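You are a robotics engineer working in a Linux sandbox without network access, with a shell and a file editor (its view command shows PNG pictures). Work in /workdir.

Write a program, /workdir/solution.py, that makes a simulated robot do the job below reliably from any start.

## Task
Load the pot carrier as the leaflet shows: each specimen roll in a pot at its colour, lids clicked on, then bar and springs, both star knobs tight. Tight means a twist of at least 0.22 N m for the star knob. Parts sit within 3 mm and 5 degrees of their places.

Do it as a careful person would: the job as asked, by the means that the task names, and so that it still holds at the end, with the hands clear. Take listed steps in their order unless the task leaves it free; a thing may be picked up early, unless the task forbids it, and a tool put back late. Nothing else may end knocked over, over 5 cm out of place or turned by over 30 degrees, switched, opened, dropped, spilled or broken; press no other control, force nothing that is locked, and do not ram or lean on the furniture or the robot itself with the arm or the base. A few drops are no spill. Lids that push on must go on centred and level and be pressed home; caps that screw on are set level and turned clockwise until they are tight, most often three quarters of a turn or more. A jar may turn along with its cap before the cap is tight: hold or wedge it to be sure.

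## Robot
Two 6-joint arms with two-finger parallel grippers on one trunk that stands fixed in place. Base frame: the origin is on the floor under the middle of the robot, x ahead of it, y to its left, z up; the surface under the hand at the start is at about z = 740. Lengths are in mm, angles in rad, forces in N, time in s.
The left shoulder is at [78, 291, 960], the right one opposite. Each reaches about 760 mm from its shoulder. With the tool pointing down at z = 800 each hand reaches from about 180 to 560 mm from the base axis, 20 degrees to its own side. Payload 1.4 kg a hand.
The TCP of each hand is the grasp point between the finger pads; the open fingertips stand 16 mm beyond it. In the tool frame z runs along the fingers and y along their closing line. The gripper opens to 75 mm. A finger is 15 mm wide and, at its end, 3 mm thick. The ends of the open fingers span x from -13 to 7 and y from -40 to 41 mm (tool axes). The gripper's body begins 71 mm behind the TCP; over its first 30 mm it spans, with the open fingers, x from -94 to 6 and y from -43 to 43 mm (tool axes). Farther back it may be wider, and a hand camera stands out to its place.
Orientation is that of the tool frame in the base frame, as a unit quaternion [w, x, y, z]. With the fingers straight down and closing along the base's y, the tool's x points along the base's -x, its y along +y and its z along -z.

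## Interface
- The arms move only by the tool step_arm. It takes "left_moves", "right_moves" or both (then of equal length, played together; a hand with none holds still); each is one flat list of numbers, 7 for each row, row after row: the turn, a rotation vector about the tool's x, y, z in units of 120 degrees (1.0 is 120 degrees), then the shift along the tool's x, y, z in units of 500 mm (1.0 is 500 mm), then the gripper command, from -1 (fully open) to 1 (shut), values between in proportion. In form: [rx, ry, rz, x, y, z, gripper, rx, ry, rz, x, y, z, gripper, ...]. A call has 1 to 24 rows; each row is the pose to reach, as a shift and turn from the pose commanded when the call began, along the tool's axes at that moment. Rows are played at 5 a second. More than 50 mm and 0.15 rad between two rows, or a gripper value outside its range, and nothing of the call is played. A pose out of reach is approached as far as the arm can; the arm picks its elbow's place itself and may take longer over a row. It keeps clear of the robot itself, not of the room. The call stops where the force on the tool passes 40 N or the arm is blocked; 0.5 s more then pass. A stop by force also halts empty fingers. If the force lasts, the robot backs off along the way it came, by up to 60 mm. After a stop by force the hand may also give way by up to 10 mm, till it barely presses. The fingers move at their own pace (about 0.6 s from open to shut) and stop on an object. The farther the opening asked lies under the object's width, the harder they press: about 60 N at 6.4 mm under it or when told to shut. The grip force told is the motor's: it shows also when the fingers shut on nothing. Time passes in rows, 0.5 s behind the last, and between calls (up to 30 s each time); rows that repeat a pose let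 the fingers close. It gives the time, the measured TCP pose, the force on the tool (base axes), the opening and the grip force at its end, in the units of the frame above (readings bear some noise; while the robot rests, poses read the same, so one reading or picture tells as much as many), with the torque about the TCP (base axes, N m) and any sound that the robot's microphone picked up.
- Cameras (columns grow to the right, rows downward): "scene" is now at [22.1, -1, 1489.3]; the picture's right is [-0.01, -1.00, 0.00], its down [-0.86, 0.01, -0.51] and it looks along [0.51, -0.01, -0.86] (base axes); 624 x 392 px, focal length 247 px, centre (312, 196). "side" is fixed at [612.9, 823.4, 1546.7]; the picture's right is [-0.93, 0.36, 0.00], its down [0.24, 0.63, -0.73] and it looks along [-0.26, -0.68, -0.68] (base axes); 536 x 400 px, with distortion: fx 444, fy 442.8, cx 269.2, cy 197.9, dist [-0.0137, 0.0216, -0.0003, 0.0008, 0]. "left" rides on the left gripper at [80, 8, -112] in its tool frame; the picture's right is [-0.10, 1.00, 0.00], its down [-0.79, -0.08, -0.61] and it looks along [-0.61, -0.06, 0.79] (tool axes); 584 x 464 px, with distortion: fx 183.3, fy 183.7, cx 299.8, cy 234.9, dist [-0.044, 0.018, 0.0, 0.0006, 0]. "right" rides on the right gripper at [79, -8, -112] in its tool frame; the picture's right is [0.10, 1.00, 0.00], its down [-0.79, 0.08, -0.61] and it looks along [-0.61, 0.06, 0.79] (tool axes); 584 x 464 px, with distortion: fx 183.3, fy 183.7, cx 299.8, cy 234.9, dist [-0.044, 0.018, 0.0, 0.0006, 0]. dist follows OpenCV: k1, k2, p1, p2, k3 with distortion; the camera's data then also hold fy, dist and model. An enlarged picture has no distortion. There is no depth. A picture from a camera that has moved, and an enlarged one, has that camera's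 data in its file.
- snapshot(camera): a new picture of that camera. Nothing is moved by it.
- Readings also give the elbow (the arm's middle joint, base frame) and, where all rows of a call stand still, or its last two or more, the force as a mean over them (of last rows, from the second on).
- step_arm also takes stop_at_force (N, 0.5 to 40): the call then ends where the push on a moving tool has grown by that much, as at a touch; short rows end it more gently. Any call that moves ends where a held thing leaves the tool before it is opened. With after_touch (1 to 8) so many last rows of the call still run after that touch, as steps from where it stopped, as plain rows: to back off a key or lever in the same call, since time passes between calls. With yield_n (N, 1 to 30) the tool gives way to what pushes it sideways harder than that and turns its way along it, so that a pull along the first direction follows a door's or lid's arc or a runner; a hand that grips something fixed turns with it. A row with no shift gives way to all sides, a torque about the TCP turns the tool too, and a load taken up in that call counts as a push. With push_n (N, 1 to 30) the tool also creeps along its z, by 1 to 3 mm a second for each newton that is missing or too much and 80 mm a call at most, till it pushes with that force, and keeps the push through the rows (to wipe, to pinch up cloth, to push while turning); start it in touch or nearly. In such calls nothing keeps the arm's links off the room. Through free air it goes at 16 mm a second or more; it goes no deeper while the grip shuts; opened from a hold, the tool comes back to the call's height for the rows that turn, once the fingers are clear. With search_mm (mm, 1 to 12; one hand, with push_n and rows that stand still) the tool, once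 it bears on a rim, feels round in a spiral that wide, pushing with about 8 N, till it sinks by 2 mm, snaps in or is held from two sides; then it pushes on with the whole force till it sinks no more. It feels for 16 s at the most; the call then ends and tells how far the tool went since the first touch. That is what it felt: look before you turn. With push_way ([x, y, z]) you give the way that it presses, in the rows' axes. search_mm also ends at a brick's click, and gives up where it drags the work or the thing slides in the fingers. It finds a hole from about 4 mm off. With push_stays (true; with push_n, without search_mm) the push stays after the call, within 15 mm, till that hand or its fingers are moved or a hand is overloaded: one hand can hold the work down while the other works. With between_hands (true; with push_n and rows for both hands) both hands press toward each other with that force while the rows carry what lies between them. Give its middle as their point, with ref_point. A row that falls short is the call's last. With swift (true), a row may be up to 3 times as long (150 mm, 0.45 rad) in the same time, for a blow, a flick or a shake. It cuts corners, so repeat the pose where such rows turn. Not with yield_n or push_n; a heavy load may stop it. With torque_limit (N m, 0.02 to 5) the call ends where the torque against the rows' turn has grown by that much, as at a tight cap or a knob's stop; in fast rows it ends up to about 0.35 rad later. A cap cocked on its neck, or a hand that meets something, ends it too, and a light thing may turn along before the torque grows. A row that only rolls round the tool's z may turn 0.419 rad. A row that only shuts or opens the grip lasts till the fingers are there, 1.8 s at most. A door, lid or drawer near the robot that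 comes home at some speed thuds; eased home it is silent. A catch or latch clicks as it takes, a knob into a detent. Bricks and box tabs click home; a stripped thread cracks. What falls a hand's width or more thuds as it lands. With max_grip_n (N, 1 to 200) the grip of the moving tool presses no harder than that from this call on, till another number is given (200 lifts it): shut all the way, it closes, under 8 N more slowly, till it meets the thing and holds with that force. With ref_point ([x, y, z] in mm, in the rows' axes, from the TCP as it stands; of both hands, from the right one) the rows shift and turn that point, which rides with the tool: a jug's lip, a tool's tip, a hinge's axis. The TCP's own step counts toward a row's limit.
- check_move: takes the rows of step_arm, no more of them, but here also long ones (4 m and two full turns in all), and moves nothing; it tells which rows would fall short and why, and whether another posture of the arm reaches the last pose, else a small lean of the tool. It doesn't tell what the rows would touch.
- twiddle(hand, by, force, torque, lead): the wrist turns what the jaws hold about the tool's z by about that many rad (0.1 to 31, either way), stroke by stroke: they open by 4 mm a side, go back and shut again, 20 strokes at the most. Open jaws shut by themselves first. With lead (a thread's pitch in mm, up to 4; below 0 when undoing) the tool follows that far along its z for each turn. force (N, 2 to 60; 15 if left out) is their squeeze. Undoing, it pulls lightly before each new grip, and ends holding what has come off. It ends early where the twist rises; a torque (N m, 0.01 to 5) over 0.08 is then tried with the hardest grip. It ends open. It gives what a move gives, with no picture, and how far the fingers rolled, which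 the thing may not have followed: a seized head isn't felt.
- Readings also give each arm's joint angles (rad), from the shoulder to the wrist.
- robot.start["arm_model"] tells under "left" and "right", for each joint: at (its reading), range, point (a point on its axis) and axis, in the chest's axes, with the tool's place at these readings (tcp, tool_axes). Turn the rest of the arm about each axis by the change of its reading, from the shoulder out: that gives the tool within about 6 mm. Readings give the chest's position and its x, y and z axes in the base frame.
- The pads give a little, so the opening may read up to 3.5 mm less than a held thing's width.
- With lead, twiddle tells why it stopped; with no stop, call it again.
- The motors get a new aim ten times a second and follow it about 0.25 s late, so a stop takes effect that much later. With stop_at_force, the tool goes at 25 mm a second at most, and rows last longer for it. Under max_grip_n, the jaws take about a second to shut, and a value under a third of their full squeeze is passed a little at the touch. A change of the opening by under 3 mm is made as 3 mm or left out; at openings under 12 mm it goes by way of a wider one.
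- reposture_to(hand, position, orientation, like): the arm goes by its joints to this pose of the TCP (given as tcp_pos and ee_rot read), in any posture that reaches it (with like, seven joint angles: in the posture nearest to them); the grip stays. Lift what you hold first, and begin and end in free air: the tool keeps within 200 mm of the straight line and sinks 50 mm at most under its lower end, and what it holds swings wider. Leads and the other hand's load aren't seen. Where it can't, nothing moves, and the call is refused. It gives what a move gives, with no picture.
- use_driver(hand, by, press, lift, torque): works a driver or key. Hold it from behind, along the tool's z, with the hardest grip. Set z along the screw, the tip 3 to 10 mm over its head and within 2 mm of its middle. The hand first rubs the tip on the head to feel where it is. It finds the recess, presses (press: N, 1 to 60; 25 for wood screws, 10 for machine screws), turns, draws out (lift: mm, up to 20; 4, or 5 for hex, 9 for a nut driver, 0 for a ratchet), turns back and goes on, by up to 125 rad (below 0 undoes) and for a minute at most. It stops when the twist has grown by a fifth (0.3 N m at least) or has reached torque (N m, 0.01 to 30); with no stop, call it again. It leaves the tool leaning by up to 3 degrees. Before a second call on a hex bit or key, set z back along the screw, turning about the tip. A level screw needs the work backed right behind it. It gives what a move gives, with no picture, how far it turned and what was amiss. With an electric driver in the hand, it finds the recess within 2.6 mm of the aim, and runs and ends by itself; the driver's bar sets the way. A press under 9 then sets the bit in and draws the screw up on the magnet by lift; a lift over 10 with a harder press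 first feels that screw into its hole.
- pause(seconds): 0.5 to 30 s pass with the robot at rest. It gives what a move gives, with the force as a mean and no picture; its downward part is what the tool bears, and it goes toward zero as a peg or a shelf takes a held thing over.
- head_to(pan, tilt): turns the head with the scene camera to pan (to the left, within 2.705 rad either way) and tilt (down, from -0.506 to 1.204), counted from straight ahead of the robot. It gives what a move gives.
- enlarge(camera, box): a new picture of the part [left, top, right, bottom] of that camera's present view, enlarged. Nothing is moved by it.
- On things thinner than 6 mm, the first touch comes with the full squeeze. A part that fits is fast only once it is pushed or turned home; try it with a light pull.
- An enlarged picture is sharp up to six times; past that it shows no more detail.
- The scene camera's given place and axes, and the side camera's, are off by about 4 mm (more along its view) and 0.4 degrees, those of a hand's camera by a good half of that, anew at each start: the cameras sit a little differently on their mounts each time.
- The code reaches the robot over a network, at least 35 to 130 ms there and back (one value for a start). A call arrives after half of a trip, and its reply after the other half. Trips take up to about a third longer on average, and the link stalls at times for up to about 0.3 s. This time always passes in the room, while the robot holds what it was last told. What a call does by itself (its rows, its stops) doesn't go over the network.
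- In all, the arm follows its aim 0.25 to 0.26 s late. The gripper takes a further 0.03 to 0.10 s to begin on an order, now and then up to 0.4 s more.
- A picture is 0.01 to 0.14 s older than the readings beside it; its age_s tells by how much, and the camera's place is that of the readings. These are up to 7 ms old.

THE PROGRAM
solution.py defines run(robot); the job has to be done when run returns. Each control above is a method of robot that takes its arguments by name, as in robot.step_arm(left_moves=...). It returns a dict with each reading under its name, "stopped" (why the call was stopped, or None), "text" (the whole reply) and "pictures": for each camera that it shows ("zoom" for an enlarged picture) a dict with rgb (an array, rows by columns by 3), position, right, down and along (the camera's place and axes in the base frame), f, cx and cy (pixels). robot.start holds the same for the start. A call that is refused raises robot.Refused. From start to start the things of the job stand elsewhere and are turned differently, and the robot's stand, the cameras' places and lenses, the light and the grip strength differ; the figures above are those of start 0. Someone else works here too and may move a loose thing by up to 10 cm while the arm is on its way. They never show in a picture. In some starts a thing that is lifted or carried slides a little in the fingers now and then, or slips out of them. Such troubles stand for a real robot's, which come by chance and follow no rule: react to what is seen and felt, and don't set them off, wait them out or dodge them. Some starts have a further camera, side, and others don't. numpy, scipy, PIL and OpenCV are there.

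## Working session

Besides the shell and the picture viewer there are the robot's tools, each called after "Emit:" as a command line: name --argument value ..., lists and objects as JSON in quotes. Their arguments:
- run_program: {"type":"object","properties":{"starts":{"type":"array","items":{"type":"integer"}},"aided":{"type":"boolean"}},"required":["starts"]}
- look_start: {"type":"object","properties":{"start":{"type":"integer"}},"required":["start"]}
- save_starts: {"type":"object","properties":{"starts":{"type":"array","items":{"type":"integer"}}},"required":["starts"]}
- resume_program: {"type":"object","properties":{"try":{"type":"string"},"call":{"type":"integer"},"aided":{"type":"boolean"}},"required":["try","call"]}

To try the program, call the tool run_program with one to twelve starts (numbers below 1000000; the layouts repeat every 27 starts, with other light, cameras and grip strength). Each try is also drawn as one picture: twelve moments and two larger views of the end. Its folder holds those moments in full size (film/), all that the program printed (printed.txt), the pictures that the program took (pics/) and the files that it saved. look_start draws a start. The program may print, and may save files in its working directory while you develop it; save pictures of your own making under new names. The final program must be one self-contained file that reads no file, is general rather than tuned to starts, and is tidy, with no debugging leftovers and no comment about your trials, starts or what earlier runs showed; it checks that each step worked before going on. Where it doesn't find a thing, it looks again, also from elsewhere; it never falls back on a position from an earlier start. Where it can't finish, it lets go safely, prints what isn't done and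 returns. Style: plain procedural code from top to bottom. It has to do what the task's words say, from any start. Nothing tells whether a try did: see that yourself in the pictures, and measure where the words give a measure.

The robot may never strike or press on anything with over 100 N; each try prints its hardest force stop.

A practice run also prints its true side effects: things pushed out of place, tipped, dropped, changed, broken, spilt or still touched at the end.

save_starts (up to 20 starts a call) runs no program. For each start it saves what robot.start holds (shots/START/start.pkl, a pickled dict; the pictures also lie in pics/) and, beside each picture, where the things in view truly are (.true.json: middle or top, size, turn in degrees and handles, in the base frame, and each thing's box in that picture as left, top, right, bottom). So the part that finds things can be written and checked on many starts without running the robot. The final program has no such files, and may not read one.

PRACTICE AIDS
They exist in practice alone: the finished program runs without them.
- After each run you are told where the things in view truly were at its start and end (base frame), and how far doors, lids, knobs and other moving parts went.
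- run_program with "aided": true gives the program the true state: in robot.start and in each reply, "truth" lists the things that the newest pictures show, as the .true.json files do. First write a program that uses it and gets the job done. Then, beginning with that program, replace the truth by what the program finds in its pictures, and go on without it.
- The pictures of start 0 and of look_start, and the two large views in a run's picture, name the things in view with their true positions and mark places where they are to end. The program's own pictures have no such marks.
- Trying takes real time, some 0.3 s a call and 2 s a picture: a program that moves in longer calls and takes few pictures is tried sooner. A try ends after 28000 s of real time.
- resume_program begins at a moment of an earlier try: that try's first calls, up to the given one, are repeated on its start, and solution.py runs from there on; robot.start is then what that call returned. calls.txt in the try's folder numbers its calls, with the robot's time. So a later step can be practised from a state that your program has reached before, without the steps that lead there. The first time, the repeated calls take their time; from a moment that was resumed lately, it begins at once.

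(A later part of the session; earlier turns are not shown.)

```bash
cd /workdir && cat src/c_estimate.py
```

```text
# ----------------------------------------------------------------------------
# What is known: one Kalman filter over the arms' errors, the cameras' mounts
# and the pose of every part
# ----------------------------------------------------------------------------

FLEX = np.radians([0, 0.05, 0.025, 0.45, 1.15, 0])  # rad per N m of gravity torque
BACKLASH = np.radians([0.11, 0, 0, 0, 0, 0])  # gravity takes it up in the other joints
PLAY = np.radians([0.06, 0.045, 0.045, 0.08, 0.1, 0.07])  # what is left unexplained in each joint
BASE_PITCH = np.radians(-0.8)
MID_REACH = np.radians([0, 46, -35, -11, 0, 0])
ON_TABLE = np.array([1, 1, 0, 0, 0, 0.0])

belief = {}  # mean, covariance and the named slots in them
arms = {}  # per hand: joint angles as read, opening, load and the pose last commanded
things = {}  # per part: kind, the frame it hangs on, its nominal pose there, its shapes


def start_belief():
    """At first only this is known: a hand may be turned by degrees, but at mid reach its TCP reads nearly true."""
    belief.update(mean=np.zeros(0), cov=np.zeros((0, 0)), slots={})
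    things.clear()
    set_slot("scene", [3, 3, 6, 0.007, 0.007, 0.007])
    for hand in SIDE:
        set_slot((hand, "base"), [30, 30, 30, 0.003, 0.007, 0.003])
        set_slot((hand, "offset"), np.radians([0.5, 0.5, 0.4, 3, 2.2, 1.6]))
        set_slot((hand, "flex"), np.radians([0, 0.015, 0.025, 0.12, 0.35, 0]))
        set_slot((hand, "play"), PLAY)
        set_slot((hand, "mount"), [2, 2.5, 3.5, 0.003, 0.003, 0.003])
        value((hand, "base"))[4] = BASE_PITCH
        tool, rate = tool_frame(hand, MID_REACH)
        rows = twist_rows(np.tile(tool[:3, 3], (3, 1)), np.eye(3)) @ rate / 3.0
        correct((belief["mean"], belief["cov"]), rows.T @ rows, rows.T @ (forward(hand, MID_REACH) - tool)[:3, 3] / 3.0)


def set_slot(name, sigmas):
    """Start six values afresh at zero, with these spreads and tied to nothing."""
    if name not in belief["slots"]:
        size = len(belief["mean"])
        belief["slots"][name] = slice(size, size + 6)
        belief["mean"] = np.pad(belief["mean"], (0, 6))
        belief["cov"] = np.pad(belief["cov"], (0, 6))
    slot = belief["slots"][name]
    belief["mean"][slot] = belief["cov"][slot] = belief["cov"][:, slot] = 0
    belief["cov"][slot, slot] = np.diag(np.square(sigmas))


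def loosen(name, sigmas):
    slot = belief["slots"][name]
    belief["cov"][slot, slot] += np.diag(np.square(sigmas))


def value(name):
    return belief["mean"][belief["slots"][name]]


def joint_errors(hand, q):
    """True minus read joint angles, and the gravity torques behind the flex."""
    torques = gravity_torques(*chain(hand, q), arms[hand]["load"])
    return value((hand, "offset")) + (FLEX + value((hand, "flex"))) * torques, torques


def attach(parent, parent_rate, nominal, name):
    """A frame that hangs on another by the six values of a slot, and its twist per unit of the belief."""
    frame = parent @ nominal @ small_pose(value(name))
    axes, rate = frame[:3, :3], parent_rate.copy()
    slot = belief["slots"][name]
    rate[:3, slot] += np.hstack([(parent @ nominal)[:3, :3], np.cross(frame[:3, 3], axes.T).T])
    rate[3:, slot.start + 3:slot.stop] += axes
    return frame, rate


def base_error(hand):
    return shift(*shoulder(hand)) @ small_pose(value((hand, "base"))) @ shift(*-shoulder(hand))


def tool_pose(hand, q):
    """Where the tool truly is when the joints truly stand at q."""
    return base_error(hand) @ forward(hand, q)


def joints_for(hand, tool):
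    """The true joint angles for a true tool pose, or None where the arm is too short."""
    return solve_joints(hand, inverse(base_error(hand)) @ tool)


def tool_frame(hand, q):
    """Believed pose of a tool at these readings, and its twist per unit of the belief."""
    errors, torques = joint_errors(hand, q)
    tool, points, axes = chain(hand, q + errors + value((hand, "play")))
    base, rate = attach(*frame_of(None), shift(*shoulder(hand)), (hand, "base"))
    points, axes = apply(base, points - shoulder(hand)), axes @ base[:3, :3].T
    screws = np.hstack([np.cross(points, axes), axes]).T
    rate[:, belief["slots"][hand, "offset"]] = rate[:, belief["slots"][hand, "play"]] = screws
    rate[:, belief["slots"][hand, "flex"]] = screws * torques
    return base_error(hand) @ tool, rate


def frame_of(name):
    """Believed pose of the base (None), a tool or a part, and its twist per unit of the belief."""
    if name is None:
        return np.eye(4), np.zeros((6, len(belief["mean"])))
    if name in SIDE:
        return tool_frame(name, arms[name]["q"])
    return attach(*frame_of(things[name]["parent"]), things[name]["nominal"], name)


def where(name):
    if name in things:
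        return where(things[name]["parent"]) @ things[name]["nominal"] @ small_pose(value(name))
    return np.eye(4) if name is None else frame_of(name)[0]


def middle_of(name):
    return apply(where(name), [0, 0, SIZE[things[name]["kind"]][1] / 2])


def tilt_of(name):
    """How far (degrees) a part's axis is from upright."""
    return np.degrees(np.arccos(np.clip(where(name)[2, 2], -1, 1)))


def is_raised(name):
    """Whether a part is off the bench's top."""
    return min(apply(where(name), corners_of(solid))[:, 2].min() for solid in things[name]["solids"]) > TABLE + 2


def loose(kind=None):
    """The parts, of one kind or of any, that are neither held nor loaded."""
    return [name for name, thing in things.items() if thing["parent"] is None and thing["kind"] in ([kind] if kind else SIZE)]


def camera_frame(view):
    """Believed pose of a picture's camera and its twist; a kept picture, with no camera named, has a fixed pose."""
    if view["camera"] in SIDE:
        return attach(*frame_of(view["camera"]), HAND_CAMERA[view["camera"]], (view["camera"], "mount"))
    if view["camera"] == "scene":
        return attach(*frame_of(None), view["pose"], "scene")
    return view["pose"], frame_of(None)[1]


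def put(name, parent, nominal, sigmas):
    """Believe a part to be at this pose in its parent's frame."""
    things[name].update(parent=parent, nominal=nominal)
    set_slot(name, sigmas)


def add_thing(name, kind, frame, colours=()):
    things[name] = {"kind": kind, "colours": colours, "shapes": shapes_of(kind, colours), "solids": solids_of(kind)}
    put(name, None, frame, np.zeros(6))


def unsettle(name, spread):
    """Allow that a loose part has slid and turned; one that lies on something else may also have tilted."""
    frame, slot, raised = where(name), belief["slots"][name], is_raised(name)
    sigmas = spread * np.array([1, 1, raised, raised / 30, raised / 30, 1 / 150 if frame[2, 2] > 0.9 else 1 / 35])
    root = np.kron(np.eye(2), frame[:3, :3].T) * sigmas
    belief["cov"][slot, slot] += root @ root.T


def note_joints(hand, read):
    """Take in new motor angles; the links follow after their backlash, and what was learnt about their play fades."""
    q = np.clip(arms[hand]["q"], read - BACKLASH, read + BACKLASH)
    travel, slot = np.abs(q - arms[hand]["q"]), belief["slots"][hand, "play"]
    kept = np.exp(-travel / 0.15)
    belief["mean"][slot] *= kept
    belief["cov"][slot] *= kept[:, None]
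    belief["cov"][:, slot] *= kept
    loosen((hand, "play"), np.sqrt((1 - kept**2) * PLAY**2 + np.minimum(travel / 2, 0.4 * PLAY) ** 2 * kept**2))
    arms[hand].update(q=q, read=read)


def correct(prior, information, pull):
    """Set the belief to the prior corrected by a measurement, linearised at the present mean."""
    mean, cov = prior
    posterior = np.linalg.solve(np.eye(len(mean)) + cov @ information, cov)
    belief["cov"] = (posterior + posterior.T) / 2
    belief["mean"] = mean + belief["cov"] @ (pull + information @ (belief["mean"] - mean))


# ----------------------------------------------------------------------------
# Pictures: outlines of the known shapes are fitted to colour edges
# ----------------------------------------------------------------------------

SIZE_ERROR = 0.3  # mm by which a whole outline may look too large or too small


def make_view(camera, picture):
    """A picture with its lens, scaled so that the grey bench reads 1 in each colour."""
    rgb = picture["rgb"].astype(np.float32)
    sample = rgb[::4, ::4].reshape(-1, 3) + 1
    sample = sample[sample.mean(1) > 0.55 * np.percentile(sample.mean(1), 80)]
    grey = np.ones(3)
    for spread in (0.3, 0.15, 0.08):
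        scaled = sample / grey
        plain = np.ptp(scaled, axis=1) < spread * scaled.mean(1)
        grey = np.median(sample[plain], 0) if plain.sum() > 50 else grey
    axes = np.array([picture["right"], picture["down"], picture["along"]]).T
    return {"camera": camera, "rgb": rgb / (grey if grey.max() > 1 else 128).astype(np.float32), "channels": {},
            "pose": pose(Rotation.from_matrix(axes).as_matrix(), picture["position"]),
            "focal": np.array([picture["f"], picture.get("fy", picture["f"])]),
            "centre": np.array([picture["cx"], picture["cy"]]) - 0.5,
            "dist": np.array(picture.get("dist", np.zeros(5)), float), "size": np.array(rgb.shape[1::-1])}


def channel(view, name):
    """How strongly each pixel shows a colour, darkness or any pattern; about 0 on the bench."""
    if name not in view["channels"]:
        red, green, blue = cv2.split(cv2.GaussianBlur(view["rgb"], (0, 0), 0.6))
        light, window = (red + green + blue) / 3, np.ones((5, 5))
        chroma = {"red": lambda: red - np.maximum(green, blue),
                  "yellow": lambda: np.minimum(red, green) - blue,
                  "green": lambda: 1.5 * (green - np.maximum(red, blue)),
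                  "blue": lambda: 1.3 * (blue - np.maximum(red, green)),
                  "teal": lambda: 1.3 * (np.minimum(green, blue) - red)}
        if name in chroma:
            image = np.clip(chroma[name]() / (0.4 + 0.6 * light), 0, 0.9)
        elif name == "dark":
            image = 1 - np.maximum(np.maximum(red, green), blue)
        elif name == "busy":
            image = np.maximum(1 - (cv2.erode(light, window) + 0.1) / (cv2.dilate(light, window) + 0.1),
                               np.ptp([red, green, blue], axis=0) / (light + 0.2))
        else:
            gap = 2 * int(4 * view["focal"][0] / max(view["pose"][2, 3] - TABLE, 120)) + 1  # spans a roll's white seam
            image = np.clip(3 * channel(view, name.removeprefix("pale ")) - 0.1, 0, 0.4)
            image = cv2.morphologyEx(image, cv2.MORPH_CLOSE, np.ones((gap, gap)))
        view["channels"][name] = image
    return view["channels"][name]


def to_pixels(view, local):
    """Pixels of points given in the camera's frame."""
    flat = local[..., :2] / np.maximum(local[..., 2:], 1.0)
    k1, k2, p1, p2, k3 = view["dist"]
    x, y = flat[..., 0], flat[..., 1]
    r2 = np.minimum(x * x + y * y, 5.0)
    radial = 1 + r2 * (k1 + r2 * (k2 + r2 * k3))
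    bent = np.stack([x * radial + 2 * p1 * x * y + p2 * (r2 + 2 * x * x),
                     y * radial + p1 * (r2 + 2 * y * y) + 2 * p2 * x * y], -1)
    return bent * view["focal"] + view["centre"]


def sample_at(image, pixels):
    grid = np.asarray(pixels, np.float32).reshape(-1, pixels.shape[-2], 2)
    return cv2.remap(image, grid, None, cv2.INTER_LINEAR, borderMode=cv2.BORDER_REPLICATE).reshape(pixels.shape[:-1])


def in_picture(view, pixels, margin=3):
    return np.all((pixels > margin) & (pixels < view["size"] - 1 - margin), -1)


def outline(view, camera, points):
    """Samples along the outline of convex points: their places, pixels, outward normals and pixel gradients."""
    local = apply(inverse(camera), points)
    if local[:, 2].min() < 15:
        return None
    order = cv2.convexHull((1000 * local[:, :2] / local[:, 2:]).astype(np.float32), returnPoints=False).ravel()
    corners = local[np.r_[order, order[0]]]
    run = np.r_[0, np.cumsum(np.linalg.norm(np.diff(corners[:, :2] / corners[:, 2:], axis=0), axis=1))] * view["focal"][0]
    if run[-1] < 14 or len(order) < 3:
        return None
    count = int(np.clip(run[-1] / 4, 16, 110))
    marks = (np.arange(count) + 0.5) * run[-1] / count
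    index = np.searchsorted(run, marks) - 1
    share = ((marks - run[index]) / (run[index + 1] - run[index]))[:, None]
    near, far = (1 - share) / corners[index, 2:], share / corners[index + 1, 2:]
    local = (near * corners[index] + far * corners[index + 1]) / (near + far)
    pixels = to_pixels(view, local)
    slopes = (to_pixels(view, local[:, None] + 0.01 * np.eye(3)) - pixels[:, None]) / 0.01
    along = unit(np.einsum("ni,nij->nj", corners[index + 1] - corners[index], slopes))
    normals = np.c_[along[:, 1], -along[:, 0]]
    return {"places": apply(camera, local), "pixels": pixels, "normals": normals, "depth": local[:, 2],
            "slopes": camera[:3, :3] @ slopes}


def ray_hits(solid, origin, targets, swell):
    """Whether the stretches from origin to each target pass through a solid (all in the solid's frame)."""
    rays = targets - origin
    rays = np.where(np.abs(rays) < 1e-9, 1e-9, rays)
    if len(solid) == 2:
        low, high = (np.array(solid[0]) - swell - origin) / rays, (np.array(solid[1]) + swell - origin) / rays
        enter, leave = np.minimum(low, high).max(1), np.maximum(low, high).min(1)
    else:
        x, y, radius, bottom, top = solid
        offset, square = origin[:2] - (x, y), np.sum(rays[:, :2] ** 2, 1)
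        middle = -(rays[:, :2] @ offset) / square
        half = middle**2 - (offset @ offset - (radius + swell) ** 2) / square
        half = np.sqrt(np.maximum(half, 0)) - (half < 0)
        low, high = (bottom - origin[2]) / rays[:, 2], (top + swell - origin[2]) / rays[:, 2]
        enter, leave = np.maximum(middle - half, np.minimum(low, high)), np.minimum(middle + half, np.maximum(low, high))
    return (enter < leave) & (leave > 0) & ((1 - enter) * np.linalg.norm(rays, axis=1) > 3 * swell + 2)


def paint(mask, view, local):
    """Fill the outline of convex points, given in the camera's frame."""
    local = local[local[:, 2] > 5]
    if len(local) > 2:
        cv2.fillConvexPoly(mask, cv2.convexHull(np.clip(to_pixels(view, local), -3000, 3000).astype(np.int32)), 1)


def robot_mask(view):
    """Pixels in which the robot's own hands or arms may hide the bench."""
    if "mask" in view:
        return view["mask"]
    camera, mask = camera_frame(view)[0], np.zeros(view["size"][::-1], np.uint8)
    for hand in SIDE:
        tool = inverse(camera) @ where(hand)
        for piece in gripper_pieces(arms[hand]["opening"]):
            paint(mask, view, apply(tool, piece))
        if hand != view["camera"]:
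            points = chain(hand, arms[hand]["q"])[1]
            joints = apply(inverse(camera), [points[0] - 120 * UP, *points[1:5], apply(where(hand), HAND_CAMERA[hand][:3, 3])])
            for start, end, radius in zip(joints, joints[1:], (55, 58, 52, 70, 26)):
                if min(start[2], end[2]) > 60:
                    paint(mask, view, np.vstack([circle(radius, 0, count=12) + joint for joint in (start, end)]))
    reach = int(2 + view["focal"][0] * 0.012)
    view["mask"] = cv2.dilate(mask, cv2.getStructuringElement(cv2.MORPH_ELLIPSE, (2 * reach + 1,) * 2))
    return view["mask"]


def visible_outlines(view, names):
    """The outlines of these parts as they should appear, without the samples that something hides."""
    camera, camera_rate = camera_frame(view)
    found = []
    for name in names:
        frame, rate = frame_of(name)
        eye = apply(inverse(frame), camera[:3, 3])
        for form in things[name]["shapes"]:
            edge_on = form["flat"] and unit(eye - form["points"].mean(0))[2] < 0.2
            line = None if edge_on else outline(view, camera, apply(frame, form["points"]))
            if line is not None and in_picture(view, line["pixels"]).sum() > 4:
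                line["pixels"] -= 0.5 * form["sign"] * line["normals"]  # blur makes a dark or coloured patch look smaller
                for cover in form["covers"]:
                    line["depth"][ray_hits(cover, eye, apply(inverse(frame), line["places"]), 0.5)] = 0
                found.append({**line, "thing": name, "shape": form, "rate": rate - camera_rate, "total": len(line["depth"])})
    if not found:
        return found
    places, pixels, depth = (np.concatenate([line[key] for line in found]) for key in ("places", "pixels", "depth"))
    owners = np.concatenate([[line["thing"]] * line["total"] for line in found])
    seen = in_picture(view, pixels) & (depth > 45) & (sample_at(robot_mask(view), pixels) == 0)
    for name in things:
        frame, check = where(name), np.flatnonzero(seen if name == "carrier" else seen & (owners != name))
        origin, targets = apply(inverse(frame), camera[:3, 3]), apply(inverse(frame), places[check])
        for solid in things[name]["solids"]:
            seen[check[ray_hits(solid, origin, targets, -0.8 if name == "carrier" else 1.0)]] = False
    for line, keep in zip(found, np.split(seen, np.cumsum([line["total"] for line in found])[:-1])):
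        for key in ("places", "pixels", "normals", "depth", "slopes"):
            line[key] = line[key][keep]
    return [line for line in found if len(line["depth"]) > 4]


def twist_rows(places, gradients):
    return np.c_[gradients, np.cross(places, gradients)]


def blur_of(view, line):
    """Half the width (px) over which an edge of this outline is judged."""
    return float(np.clip(line["shape"]["error"] * view["focal"][0] / line["depth"].mean(), 1.0, 4.0))


def contrast(view, line, moves):
    """How well an outline, moved by each of these pixel offsets, parts its colour from the surroundings."""
    image, step = channel(view, line["shape"]["channel"]), (0.7 + blur_of(view, line)) * line["normals"]
    pixels = line["pixels"] + moves[:, None]
    drop = sample_at(image, pixels - step) - sample_at(image, pixels + step)
    return np.clip(drop if line["shape"]["sign"] else np.abs(drop), -0.1, 0.35).mean(1) / 0.35


def best_move(view, line, spread):
    """The pixel offset at which an outline fits best, within a covariance, and its score."""
    reach = np.minimum(3.5 * np.sqrt(np.diag(spread)), 110)
    step = max(1.0, reach.max() / 30)
    moves = np.stack(np.meshgrid(*[np.arange(-r, r + step, step) for r in reach]), -1).reshape(-1, 2)
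    distance = np.einsum("ni,ij,nj->n", moves, np.linalg.inv(spread), moves)
    moves, distance = moves[distance < 13], distance[distance < 13]
    scores = contrast(view, line, moves)
    best = np.argmax(scores - 0.012 * distance)
    return moves[best], scores[best]


def align_roughly(view, names):
    """Find whole outlines one by one, each narrowing the search for the next."""
    mean = belief["mean"].copy()
    lines = [line for line in visible_outlines(view, names) if line["shape"]["sign"] > 0 and len(line["depth"]) > 0.45 * line["total"]]
    for line in sorted(lines, key=lambda line: (line["shape"]["channel"] == "dark", line["thing"] != "carrier", line["depth"].mean())):
        rows = twist_rows(np.tile(line["places"].mean(0), (2, 1)), line["slopes"].mean(0).T) @ line["rate"]
        noise = np.eye(2) * (1.0 + 0.01 * np.ptp(line["pixels"], axis=0).max() + blur_of(view, line)) ** 2
        spread = rows @ belief["cov"] @ rows.T + noise
        if np.trace(spread) < 2 * np.trace(noise) or np.trace(spread) > 2 * 70**2:
            continue
        move, score = best_move(view, {**line, "pixels": line["pixels"] + rows @ (belief["mean"] - mean)}, spread)
        if score > 0.4:
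            gain = belief["cov"] @ rows.T @ np.linalg.inv(spread)
            belief["mean"] = belief["mean"] + gain @ move
            belief["cov"] = belief["cov"] - gain @ rows @ belief["cov"]


def find_edges(view, line, reach):
    """Offset along each normal to the best edge within reach (px), and that edge's strength."""
    half = blur_of(view, line)
    steps = np.arange(-int(2 * (reach.max() + half)) - 2, int(2 * (reach.max() + half)) + 3) / 2
    image, along = channel(view, line["shape"]["channel"]), line["normals"][:, ::-1] * [-1, 1]
    pixels = line["pixels"][:, None] + steps[:, None] * line["normals"][:, None]
    profile = np.mean([sample_at(image, pixels + side * along[:, None]) for side in (-1, 0, 1)], 0)
    gap = int(round(2 * half))
    drop = profile[:, :-2 * gap] - profile[:, 2 * gap:]
    drop = cv2.blur(drop, (2 * (gap // 2) - 1, 1))
    drop, steps = (drop * line["shape"]["sign"] if line["shape"]["sign"] else np.abs(drop)), steps[gap:-gap]
    left, middle, right = drop[:, :-2], drop[:, 1:-1], drop[:, 2:]
    peaks = (middle >= left) & (middle > right) & (np.abs(steps[1:-1]) <= reach[:, None])
    worth = np.where(peaks, middle * np.exp(-1.2 * (steps[1:-1] / reach[:, None]) ** 2), -1)
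    pick = np.arange(len(drop)), worth.argmax(1)
    fine = (left[pick] - right[pick]) / np.minimum(left[pick] - 2 * middle[pick] + right[pick], -1e-6) / 4
    return steps[1:-1][pick[1]] + np.clip(fine, -0.25, 0.25), np.where(worth[pick] > 0, middle[pick], 0)


def fit_view(view, names, rounds=4):
    """Correct the belief by one picture; returns per part the share of its outline in view and of that found."""
    prior = belief["mean"].copy(), belief["cov"].copy()
    align_roughly(view, names)
    for number in range(rounds):
        lines = visible_outlines(view, names)
        information, pull = np.zeros_like(belief["cov"]), np.zeros_like(belief["mean"])
        for line in lines:
            rows = twist_rows(line["places"], np.einsum("nij,nj->ni", line["slopes"], line["normals"]))
            noise = np.hypot(0.3, line["shape"]["error"] * view["focal"][0] / line["depth"])
            spread = np.sqrt(np.einsum("ni,ij,nj->n", rows, line["rate"] @ belief["cov"] @ line["rate"].T, rows) + 1e-9)
            slack = np.minimum(np.hypot(spread, noise) + 1.0 * 0.4**number, 12)
            line["offset"], strength = find_edges(view, line, 3 * slack + 0.5)
            faint = 0.12 if line["shape"]["sign"] else 0.05
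            line["good"] = (strength > faint) & (np.abs(line["offset"]) < 2.5 * noise + 0.7)
            weights = (strength > faint) / (1 + (line["offset"] / (1.5 * slack)) ** 2) ** 2 / noise**2 * 6 / line["total"]
            line["weights"] = weights = weights * ((strength > faint).mean() > 0.35) * (line["shape"]["sign"] != 0 or number > 0)
            size_weight = (line["depth"].mean() / view["focal"][0] / SIZE_ERROR) ** 2
            rows_apart = rows - weights @ rows / (weights.sum() + size_weight)
            information += line["rate"].T @ (rows_apart.T * weights @ rows) @ line["rate"]
            pull += line["rate"].T @ (rows_apart.T @ (weights * line["offset"]))
        correct(prior, information, pull)
    view["lines"] = lines
    support = {}
    for name in names:
        own = [line for line in lines if line["thing"] == name]
        own = [line for line in own if line["shape"]["sign"]] if name == "carrier" else own[:1]
        seen = sum(len(line["good"]) for line in own)
        support[name] = (seen / max(sum(line["total"] for line in own), 1), sum(line["good"].sum() for line in own) / max(seen, 1))
    return support
```

```bash
cd /workdir && cat src/d_search.py src/g_survey.py
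```

```text
# ----------------------------------------------------------------------------
# Searching the bench for parts whose place is not known
# ----------------------------------------------------------------------------

CELL = 3.0
BENCH = np.stack(np.meshgrid(np.arange(0, 1050, CELL), np.arange(-810, 930, CELL), indexing="ij"), -1)
SPOT = {"pot": (20, 79), "lid": (27, 10), "roll": (17, 35), "spring": (9, 10), "knob": (17, 20)}  # radius, height
FILL = {"pot": 0.55, "lid": 0.3, "roll": 0.15, "spring": 0.1, "knob": 0.5}  # least strength of the channel inside the outline
PROOF = {"carrier": 0.87, "bar": 0.7, "pot": 0.8, "lid": 0.75, "roll": 0.55, "spring": 0.9, "knob": 0.89}  # least share of it found
BENCH_FRONT = -235.0  # nearer to the robot than this, counted from the carrier, the pictures show the floor

room = {}  # heights of the things on the bench that are not parts of the job


def from_above(views, name, height):
    """A channel of these pictures, laid out on the bench's grid at a height over it; NaN where none shows it."""
    cells = np.dstack([BENCH, np.full(BENCH.shape[:2], TABLE + height)])
    total, weight = np.zeros(BENCH.shape[:2]), np.zeros(BENCH.shape[:2])
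    for view in views:
        local = apply(inverse(camera_frame(view)[0]), cells)
        pixels = to_pixels(view, local)
        sharpness = view["focal"][0] / np.maximum(local[..., 2], 45)
        seen = in_picture(view, pixels) & (local[..., 2] > 45) & (sharpness > 0.2) & (sample_at(robot_mask(view), pixels) == 0)
        total += seen * sharpness**4 * sample_at(channel(view, name), pixels)
        weight += seen * sharpness**4
    return np.where(weight > 0, total / np.maximum(weight, 1e-9), np.nan).astype(np.float32)


def spots(views, name, radius, height, least, near=(0, 0), reach=np.inf):
    """Places within reach of another where a channel shows a patch of about this radius, the clearest first."""
    image = from_above(views, name, height)
    known = np.isfinite(image).astype(np.float32)
    inner, outer = (cv2.GaussianBlur(np.nan_to_num(image), (0, 0), width * radius / CELL)
                    / np.maximum(cv2.GaussianBlur(known, (0, 0), width * radius / CELL), 0.01) for width in (0.55, 1.3))
    strength = (inner - outer) * known
    peaks = (strength > least) & (strength == cv2.dilate(strength, np.ones((5, 5)))) & (np.linalg.norm(BENCH - near[:2], axis=-1) < reach)
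    return BENCH[peaks][np.argsort(-strength[peaks])]


def carrier_guesses(views):
    """Poses and label colours for which three or four coloured patches stand in a row like the labels."""
    patches = [(colour, place) for colour in COLOURS for place in spots(views, colour, 10, PLATE_TOP, 0.03)[:20]]
    guesses = []
    for (_, first), (_, second) in itertools.permutations(patches, 2):
        span, along = np.linalg.norm(second - first), unit(second - first)
        steps = round(span / 72)
        if steps not in (2, 3) or abs(span - 72 * steps) > 9 or along[0] * first[1] - along[1] * first[0] < 0:
            continue
        for start in range(4 - steps):
            slots = (first + second) / 2 + np.outer(np.arange(4) - start - steps / 2, 72 * along)
            nearest = [min((np.linalg.norm(place - slot), colour) for colour, place in patches) for slot in slots]
            colours = [colour if miss < 9 else None for miss, colour in nearest]
            absent = [colour for colour in COLOURS if colour not in colours]
            if len(absent) == colours.count(None) < 2:
                frame = on_bench(slots.mean(0), np.arctan2(along[1], along[0])) @ shift(y=-LABEL_Y)
                guesses.append((len(absent), frame, [colour or absent[0] for colour in colours]))
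    return [guess[1:] for guess in sorted(guesses, key=lambda guess: guess[0])[:12]]


def bar_guesses(views):
    """The poses at which a red strip as long as the bar stands out most."""
    image = np.nan_to_num(from_above(views, "red", 10))
    offsets = np.stack(np.meshgrid(*[np.arange(-68, 69) * CELL] * 2, indexing="ij"), -1)
    best = []
    for yaw in np.radians(np.arange(-180, 0, 2)):
        along, across = np.abs(offsets @ turn(2, yaw)[:2, :2]).transpose(2, 0, 1)
        inside, around = (along < 182) & (across < 14), (along < 200) & (across < 30)
        kernel = (inside / inside.sum() - 0.7 * (around & ~inside) / (around & ~inside).sum()).astype(np.float32)
        strength = cv2.filter2D(np.minimum(image, 0.35), -1, kernel, borderType=cv2.BORDER_CONSTANT)
        best.append((strength.max(), on_bench(BENCH.reshape(-1, 2)[strength.argmax()], yaw)))
    return [(frame, ()) for _, frame in sorted(best, key=lambda entry: -entry[0])[:2]]


def colour_at(view, pixels):
    """The strength and the name of the colour that shows most at these pixels."""
    return max((np.percentile(sample_at(channel(view, colour), pixels), 70), colour) for colour in COLOURS)


def slide_to_fit(view, name, spread):
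    """Slide a part over the bench to where its first outline fits a picture best; returns that fit's score and pose."""
    for line in visible_outlines(view, [name])[:1]:
        if len(line["depth"]) > 0.5 * line["total"]:
            slope = line["slopes"].mean(0)[:2].T
            move, score = best_move(view, line, slope @ slope.T * spread**2)
            inside = (line["pixels"] + line["pixels"].mean(0)) / 2 + move
            score *= min(1.0, 0.55 + 0.5 * len(line["depth"]) / line["total"])
            filling, least = (line["shape"]["channel"], FILL[things[name]["kind"]]) if line["shape"]["sign"] else ("strange", 0.3)
            score *= min(1.0, np.median(sample_at(channel(view, filling), inside)) / least)
            if things[name]["kind"] == "roll":
                outside = line["pixels"] + move + line["normals"] * (3 + 6 * view["focal"][0] / line["depth"].mean())
                score -= 0.5 * np.mean(sample_at(channel(view, "busy"), outside) > 0.22)
                score *= colour_at(view, inside)[1] in things[name]["colours"]
            return score, shift(*np.linalg.solve(slope, move)) @ where(name)
    return 0.0, where(name)


def mark_strange(view):
    """Give a picture a channel for all that is neither plain bench nor a known part."""
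    known, camera = np.zeros(view["size"][::-1], np.uint8), inverse(camera_frame(view)[0])
    for name in things:
        for solid in things[name]["solids"]:
            paint(known, view, apply(camera @ where(name), corners_of(solid, 3)))
    view["channels"]["strange"] = np.clip(np.maximum(channel(view, "busy"), channel(view, "dark")), 0, 0.5) * (known == 0)


def best_views(views, place, count):
    """The pictures that show a place largest and are not hidden there."""
    ranked = []
    for number, view in enumerate(views):
        local = apply(inverse(camera_frame(view)[0]), [place])
        pixels, sharpness = to_pixels(view, local), view["focal"][0] / max(local[0, 2], 45)
        if local[0, 2] > 45 and in_picture(view, pixels).all() and sample_at(robot_mask(view), pixels)[0] == 0:
            ranked.append((sharpness * (1 if in_picture(view, pixels, 35 * sharpness).all() else 0.5), number))
    return [views[number] for _, number in sorted(ranked, reverse=True)[:count]]


def part_guesses(views, name, near, spread, tilt):
    """The poses at which the outline of a round part at this tilt fits best, with a liking for those near a place."""
    kind, scored = things[name]["kind"], []
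    if tilt == 0:
        places = spots(views, things[name]["shapes"][0]["channel"], *SPOT[kind], 0.03, near, 1.7 * spread)[:40]
    else:
        places = spots(views, "strange" if kind == "pot" else things[name]["shapes"][0]["channel"], 1.3 * SIZE[kind][0], SIZE[kind][0], 0.03, near, 1.7 * spread)
        places = [place for place in places if not in_clutter(place)][:12]
    for place in places:
        for view, yaw in itertools.product(best_views(views, [*place, TABLE + 20], 2), np.radians(range(0, 360, 15) if tilt % 180 else [0])):
            put(name, None, resting(kind, place, yaw, tilt), np.zeros(6))
            if stands_free(name):
                score, frame = slide_to_fit(view, name, 6 if tilt == 0 else 0.5 * SIZE[kind][0])
                scored.append((score - 0.4 * max(np.linalg.norm(place - near[:2]) / spread - 1, 0) - 0.25 * in_clutter(place), frame))
    scored.sort(key=lambda entry: -entry[0])
    if DEBUG: VERBOSE and log('  guesses', name, tilt, [(round(float(s), 2), f[:2, 3].round().tolist()) for s, f in scored[:8]])
    return [(frame, things[name]["colours"]) for score, frame in scored[:10 if tilt % 180 else 4] if score > (0.3 if tilt else 0.44)]


def try_guess(views, name):
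    """Fit a part to the pictures; returns the share of its main outline that is found, and the evidence of all its outlines."""
    unsettle(name, 5)
    views = best_views(views, middle_of(name), 3) if things[name]["kind"] in SPOT else views
    shares = np.reshape([fit_view(view, [name])[name] for view in views], (-1, 2))
    evidence = sum((line["good"].sum() - 0.4 * len(line["good"])) / line["total"] for view in views for line in view["lines"])
    return shares.prod(1).sum() / max(shares[:, 0].sum(), 0.6), evidence


def search(views, name, kind, colours=(), near=None):
    """Look for a part in these pictures; it joins the known things if it is found. Near a given place it may have fallen over."""
    for view in views:
        mark_strange(view)
    add_thing(name, kind, np.eye(4), colours)
    if kind not in SPOT:
        guesses = carrier_guesses(views) if kind == "carrier" else bar_guesses(views)
    elif near is None:
        guesses = part_guesses(views, name, where("carrier")[:3, 3], 480, 0)
    else:
        guesses = [guess for tilt in TILTS[kind] for guess in part_guesses(views, name, near, 220, tilt)]
    before, fits = (belief["mean"].copy(), belief["cov"].copy()), []
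    for frame, labels in guesses:
        add_thing(name, kind, frame, labels)
        share, evidence = try_guess(views, name)
        if DEBUG: VERBOSE and log('  share', name, round(share, 2), round(evidence, 2), where(name)[:3, 3], where(name)[:3, 2])
        if share > PROOF[kind] * (1 if frame[2, 2] > 0.9 else 0.75) and stands_free(name):
            if near is None:
                return True
            fits.append((evidence + 0.2 * (frame[2, 2] > 0.9), things[name], belief["mean"], belief["cov"]))
        belief["mean"], belief["cov"] = before[0].copy(), before[1].copy()
    if fits:
        _, things[name], belief["mean"], belief["cov"] = max(fits, key=lambda fit: fit[0])
    else:
        del things[name]
    return bool(fits)


def stands_free(name):
    """Whether a part is within the arms' range and does not stand inside another."""
    kind = things[name]["kind"]
    place = where(name)[:3, 3] if kind == "carrier" else middle_of(name)
    return (distance_from(nearer_hand(place), place) < 820
            and all(solid_distance(solid, apply(inverse(where(other)), place)) > 0.4 * SIZE[kind][0]
                    for other in things if other != name for solid in things[other]["solids"]))


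def in_clutter(place):
    """Whether a place was taken by something foreign when all the parts were last accounted for."""
    return "foreign" in room and room["foreign"][tuple(((place - BENCH[0, 0]) / CELL).astype(int))] > 0


def map_clutter(views):
    """Heights that anything other than the job's parts can have, from where the bench does not look plain; NaN where unseen."""
    image = from_above(views, "busy", 0)
    eye, own = camera_frame(views[0])[0][:3, 3], np.zeros(image.shape, np.uint8)
    for name in things:
        for solid in things[name]["solids"]:
            corners = apply(where(name), corners_of(solid, 9))
            shadow = eye[:2] + (corners[:, :2] - eye[:2]) * (eye[2] - TABLE) / np.maximum(eye[2] - corners[:, 2:], 20)
            cv2.fillConvexPoly(own, cv2.convexHull(((shadow - BENCH[0, 0]) / CELL)[:, ::-1].round().astype(np.int32)), 1)
    depth = (BENCH - where("carrier")[:2, 3]) @ where("carrier")[:2, 1]
    busy = ((np.nan_to_num(image) > 0.33) & (own == 0) & (depth > BENCH_FRONT)).astype(np.uint8)
    _, labels, stats, _ = cv2.connectedComponentsWithStats(busy)
    solid = ((stats[:, cv2.CC_STAT_AREA] > 30)[labels] & (busy > 0)).astype(np.uint8)
    solid = cv2.morphologyEx(solid, cv2.MORPH_CLOSE, cv2.getStructuringElement(cv2.MORPH_ELLIPSE, (25, 25)))
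    solid = cv2.morphologyEx(solid, cv2.MORPH_OPEN, np.ones((4, 4)))
    heights, standing = np.zeros(image.shape), solid > 0
    for height in range(10, int(min(251, eye[2] - TABLE - 30)), 10):
        heights[standing] = height
        shadow = eye[:2] + (BENCH - eye[:2]) * (eye[2] - TABLE) / (eye[2] - TABLE - height)
        standing &= sample_at(solid, ((shadow - BENCH[0, 0]) / CELL)[..., ::-1]) > 0
    return np.where(np.isfinite(image) & (np.linalg.norm(BENCH - eye[:2], axis=-1) < 1.5 * (eye[2] - TABLE)), heights, np.nan)
# ----------------------------------------------------------------------------
# Getting to know the bench and the arms
# ----------------------------------------------------------------------------

PARK = np.array([2.1, 0.0, 0.1, -0.1, 0.0, 0.0])
PARTS = {"bar": ("bar", ()), **{f"{colour} roll": ("roll", (colour,)) for colour in COLOURS},
         **{f"{kind} {number + 1}": (kind, ()) for kind, count in (("lid", 4), ("pot", 4), ("spring", 2), ("knob", 2))
            for number in range(count)}}

last_seen = {}  # where the parts were that have got away


def park(hand):
    """Swing an arm out of the way, and out of the head's view."""
    goal, q = PARK * [SIDE[hand], 1, 1, 1, 1, 1], joints_now(hand)
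    if np.abs(goal - q).max() < 0.15:
        return
    if room:
        travel(hand, goal)
    else:
        glide(hand, [lifted(hand, where(hand), max(1010 - where(hand)[2, 3], 0)), np.r_[q[0], goal[1:]], goal])


def go_aloft(hand, place, height, yaw, lean):
    """Bring a hand over a place, or as near to it as it can be at ease."""
    maps, points = relief(), hand_points(hand, WIDEST)
    options = [lifted(hand, hand_pose([*place[:2], TABLE + height], yaw, lean), rise, back) for back in (0, 60, 120) for rise in (0, 50, 100)]
    options = [q for q in options if q is not None]
    arms[hand]["asked"] = WIDEST
    travel(hand, min(options, key=lambda q: crowding(maps, [tool_pose(hand, q)], points)[0], default=None))


def look_at_fingertips(hand):
    """Learn how a hand's camera sits from a picture of the open fingertips."""
    add_thing("fingertips", "fingertips", np.eye(4))
    put("fingertips", hand, np.eye(4), [0.1, 0.1, 0.1, 0, 0, 0])
    view = picture(hand, box_around(picture(hand), apply(where(hand), block((-15, 5), (-42, 42), (0, 20))), 10))
    view["mask"] = np.zeros(view["size"][::-1], np.uint8)
    fit_view(view, ["fingertips"])
    if DEBUG: show(view)
    del things["fingertips"]


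def calibrate(hand):
    """Learn an arm's errors and its camera's mount from pictures of the bench and of its own fingertips."""
    middle = where("carrier")[:3, 3]
    for swing, share, height, yaw, lean in ((0.3, 0.6, 270, -0.7, 0.15), (0, 0.75, 210, 0, 0.35), (-0.1, 0.8, 200, 0.7, 0.3)):
        direction = bearing(hand, middle) + swing * SIDE[hand]
        place = shoulder(hand) + turn(2, direction) @ [min(share * distance_from(hand, middle), 440), 0, 0]
        go_aloft(hand, place, height, direction + yaw * SIDE[hand], lean)
        look(hand, [apply(where("carrier"), [x, -40, 20]) for x in POST_X], 30)
        look_at_fingertips(hand)
    if DEBUG: log('  calibrated', hand, np.degrees(value((hand, 'offset'))), value((hand, 'mount')), value((hand, 'base'))[:3])
    arms[hand]["calibrated"] = True


def use(hand):
    """Make way for a hand, and calibrate it the first time."""
    park("right" if hand == "left" else "left")
    if "calibrated" not in arms[hand]:
        calibrate(hand)


def scene_views(pan):
    """The head's picture of the bench, and six enlarged parts of it."""
    turn_head(pan)
    whole = picture("scene")
    return [whole] + [picture("scene", np.tile(whole["size"], 2) * [left, top, left + 0.32, top + 0.32])
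                      for left in (0.065, 0.34, 0.615) for top in (0.18, 0.435)]


def hand_views(place, swing):
    """A hand's picture of a place on the bench and an enlarged one, kept with the pose that its camera had."""
    hand = nearer_hand(place)
    yaw = bearing(hand, place) + swing
    use(hand)
    go_aloft(hand, place - turn(2, yaw) @ [70, 0, 0], 180, yaw, 0.25)
    views = [picture(hand)]
    box = box_around(views[0], [[*place[:2], TABLE + 30]], 130)
    views += [] if box is None else [picture(hand, box)]
    for view in views:
        fit_view(view, list(things))
        if DEBUG: show(view)
    for view in views:
        view.update(mask=robot_mask(view), pose=camera_frame(view)[0], camera=None)
    return views


def shows(support):
    """Whether a part was found where it is believed to be, or was too much hidden to tell."""
    return support[0] < 0.25 or support[1] > 0.38


def lose(name):
    """Note that a part has got away."""
    last_seen[name] = middle_of(name)
    del things[name]


def lose_moved(views):
    """Fit the loose parts to new pictures, and lose those that are not where they were."""
    for name in loose():
        unsettle(name, 1.5)
    supports = [fit_view(view, list(things)) for view in views]
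    for name in loose():
        shares = np.array([support[name] for support in supports])
        if shares[:, 0].max() > 0.5 and shares.prod(1).sum() < 0.5 * shares[:, 0].sum():
            lose(name)


def watch_bench():
    """See from the head that no loose part has been moved; a part that merely shows badly is doubted only once."""
    support = look_from_head([where(name)[:3, 3] for name in ["carrier", *loose()]], 70)[1]
    moved = [name for name in loose() if support[name][0] > 0.6 and support[name][1] < 0.3 and "doubted" not in things[name]]
    for name in moved:
        things[name]["doubted"] = True
    require(not moved, "something seems to have moved: " + ", ".join(moved))


def missing():
    return [name for name in PARTS if name not in things]


def find_missing(looks, near=True):
    """Search all the pictures of these looks for the missing parts, then map what else stands on the bench."""
    views = [view for views in looks for view in views]
    for name in missing():
        search(views, name, *PARTS[name], last_seen.get(name) if near else None)
        if DEBUG: (name in last_seen or name not in things or len(looks) > 1) and log('  found', name, name in things and (middle_of(name), round(tilt_of(name))), last_seen.get(name))
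    heights = np.full(BENCH.shape[:2], np.nan)
    for seen in [*map(map_clutter, looks), room.get("foreign", np.nan)]:
        heights = np.where(np.isnan(heights), seen, heights)
    note_clutter(heights)
    if not missing():
        room["foreign"] = heights
    if DEBUG: show_clutter(heights)
    return heights


def hidden_first(heights):
    """Places spread over the bench round the carrier; first those round which least has been seen."""
    places = apply(where("carrier"), block((-390, -195, 0, 195, 390), (-130, 90), [0]))
    unseen = cv2.blur(np.isnan(heights).astype(np.float32), (65, 65))
    return places[np.argsort(-sample_at(unseen, (places[:, 1::-1] - BENCH[0, 0, ::-1]) / CELL), kind="stable")]


def find_carrier():
    for pan in link["reply"]["head pan, tilt"][0] + np.array([0, 0.6, -0.6, 1.2, -1.2]):
        if "carrier" not in things:
            search(scene_views(np.clip(pan, -2.7, 2.7)), "carrier", "carrier")
    require("carrier" in things, "the carrier is not to be seen")


def survey():
    """Find every part that is not yet known or has got away: from the head, then from the hands, then to the sides."""
    for hand in SIDE:
        park(hand)
    find_carrier()
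    ahead = np.arctan2(*where("carrier")[1::-1, 3])
    looks = [scene_views(ahead)]
    lose_moved(looks[0])
    heights = find_missing(looks)
    for hand in SIDE:
        if "calibrated" not in arms[hand] and distance_from(hand, where("carrier")[:3, 3]) < 800:
            use(hand)
    for name, place in list(last_seen.items()):
        if name in things and (tilt_of(name) > 18 or np.linalg.norm((middle_of(name) - place)[:2]) < 8):
            lose(name)  # the head alone cannot be sure of it
        if name not in things:
            looks += [hand_views(last_seen[name], swing) for swing in (0.8, -0.8)]
            heights = find_missing(looks)
    if missing() and last_seen:
        heights = find_missing(looks, near=False)
    for place in hidden_first(heights):
        if missing():
            looks.append(hand_views(place, 0))
            find_missing(looks)
    for pan in (ahead + 0.6, ahead - 0.6):
        if missing():
            for hand in SIDE:
                park(hand)
            looks.append(scene_views(pan))
            find_missing(looks)
    require(not missing(), "cannot find: " + ", ".join(missing()))
    last_seen.clear()
```

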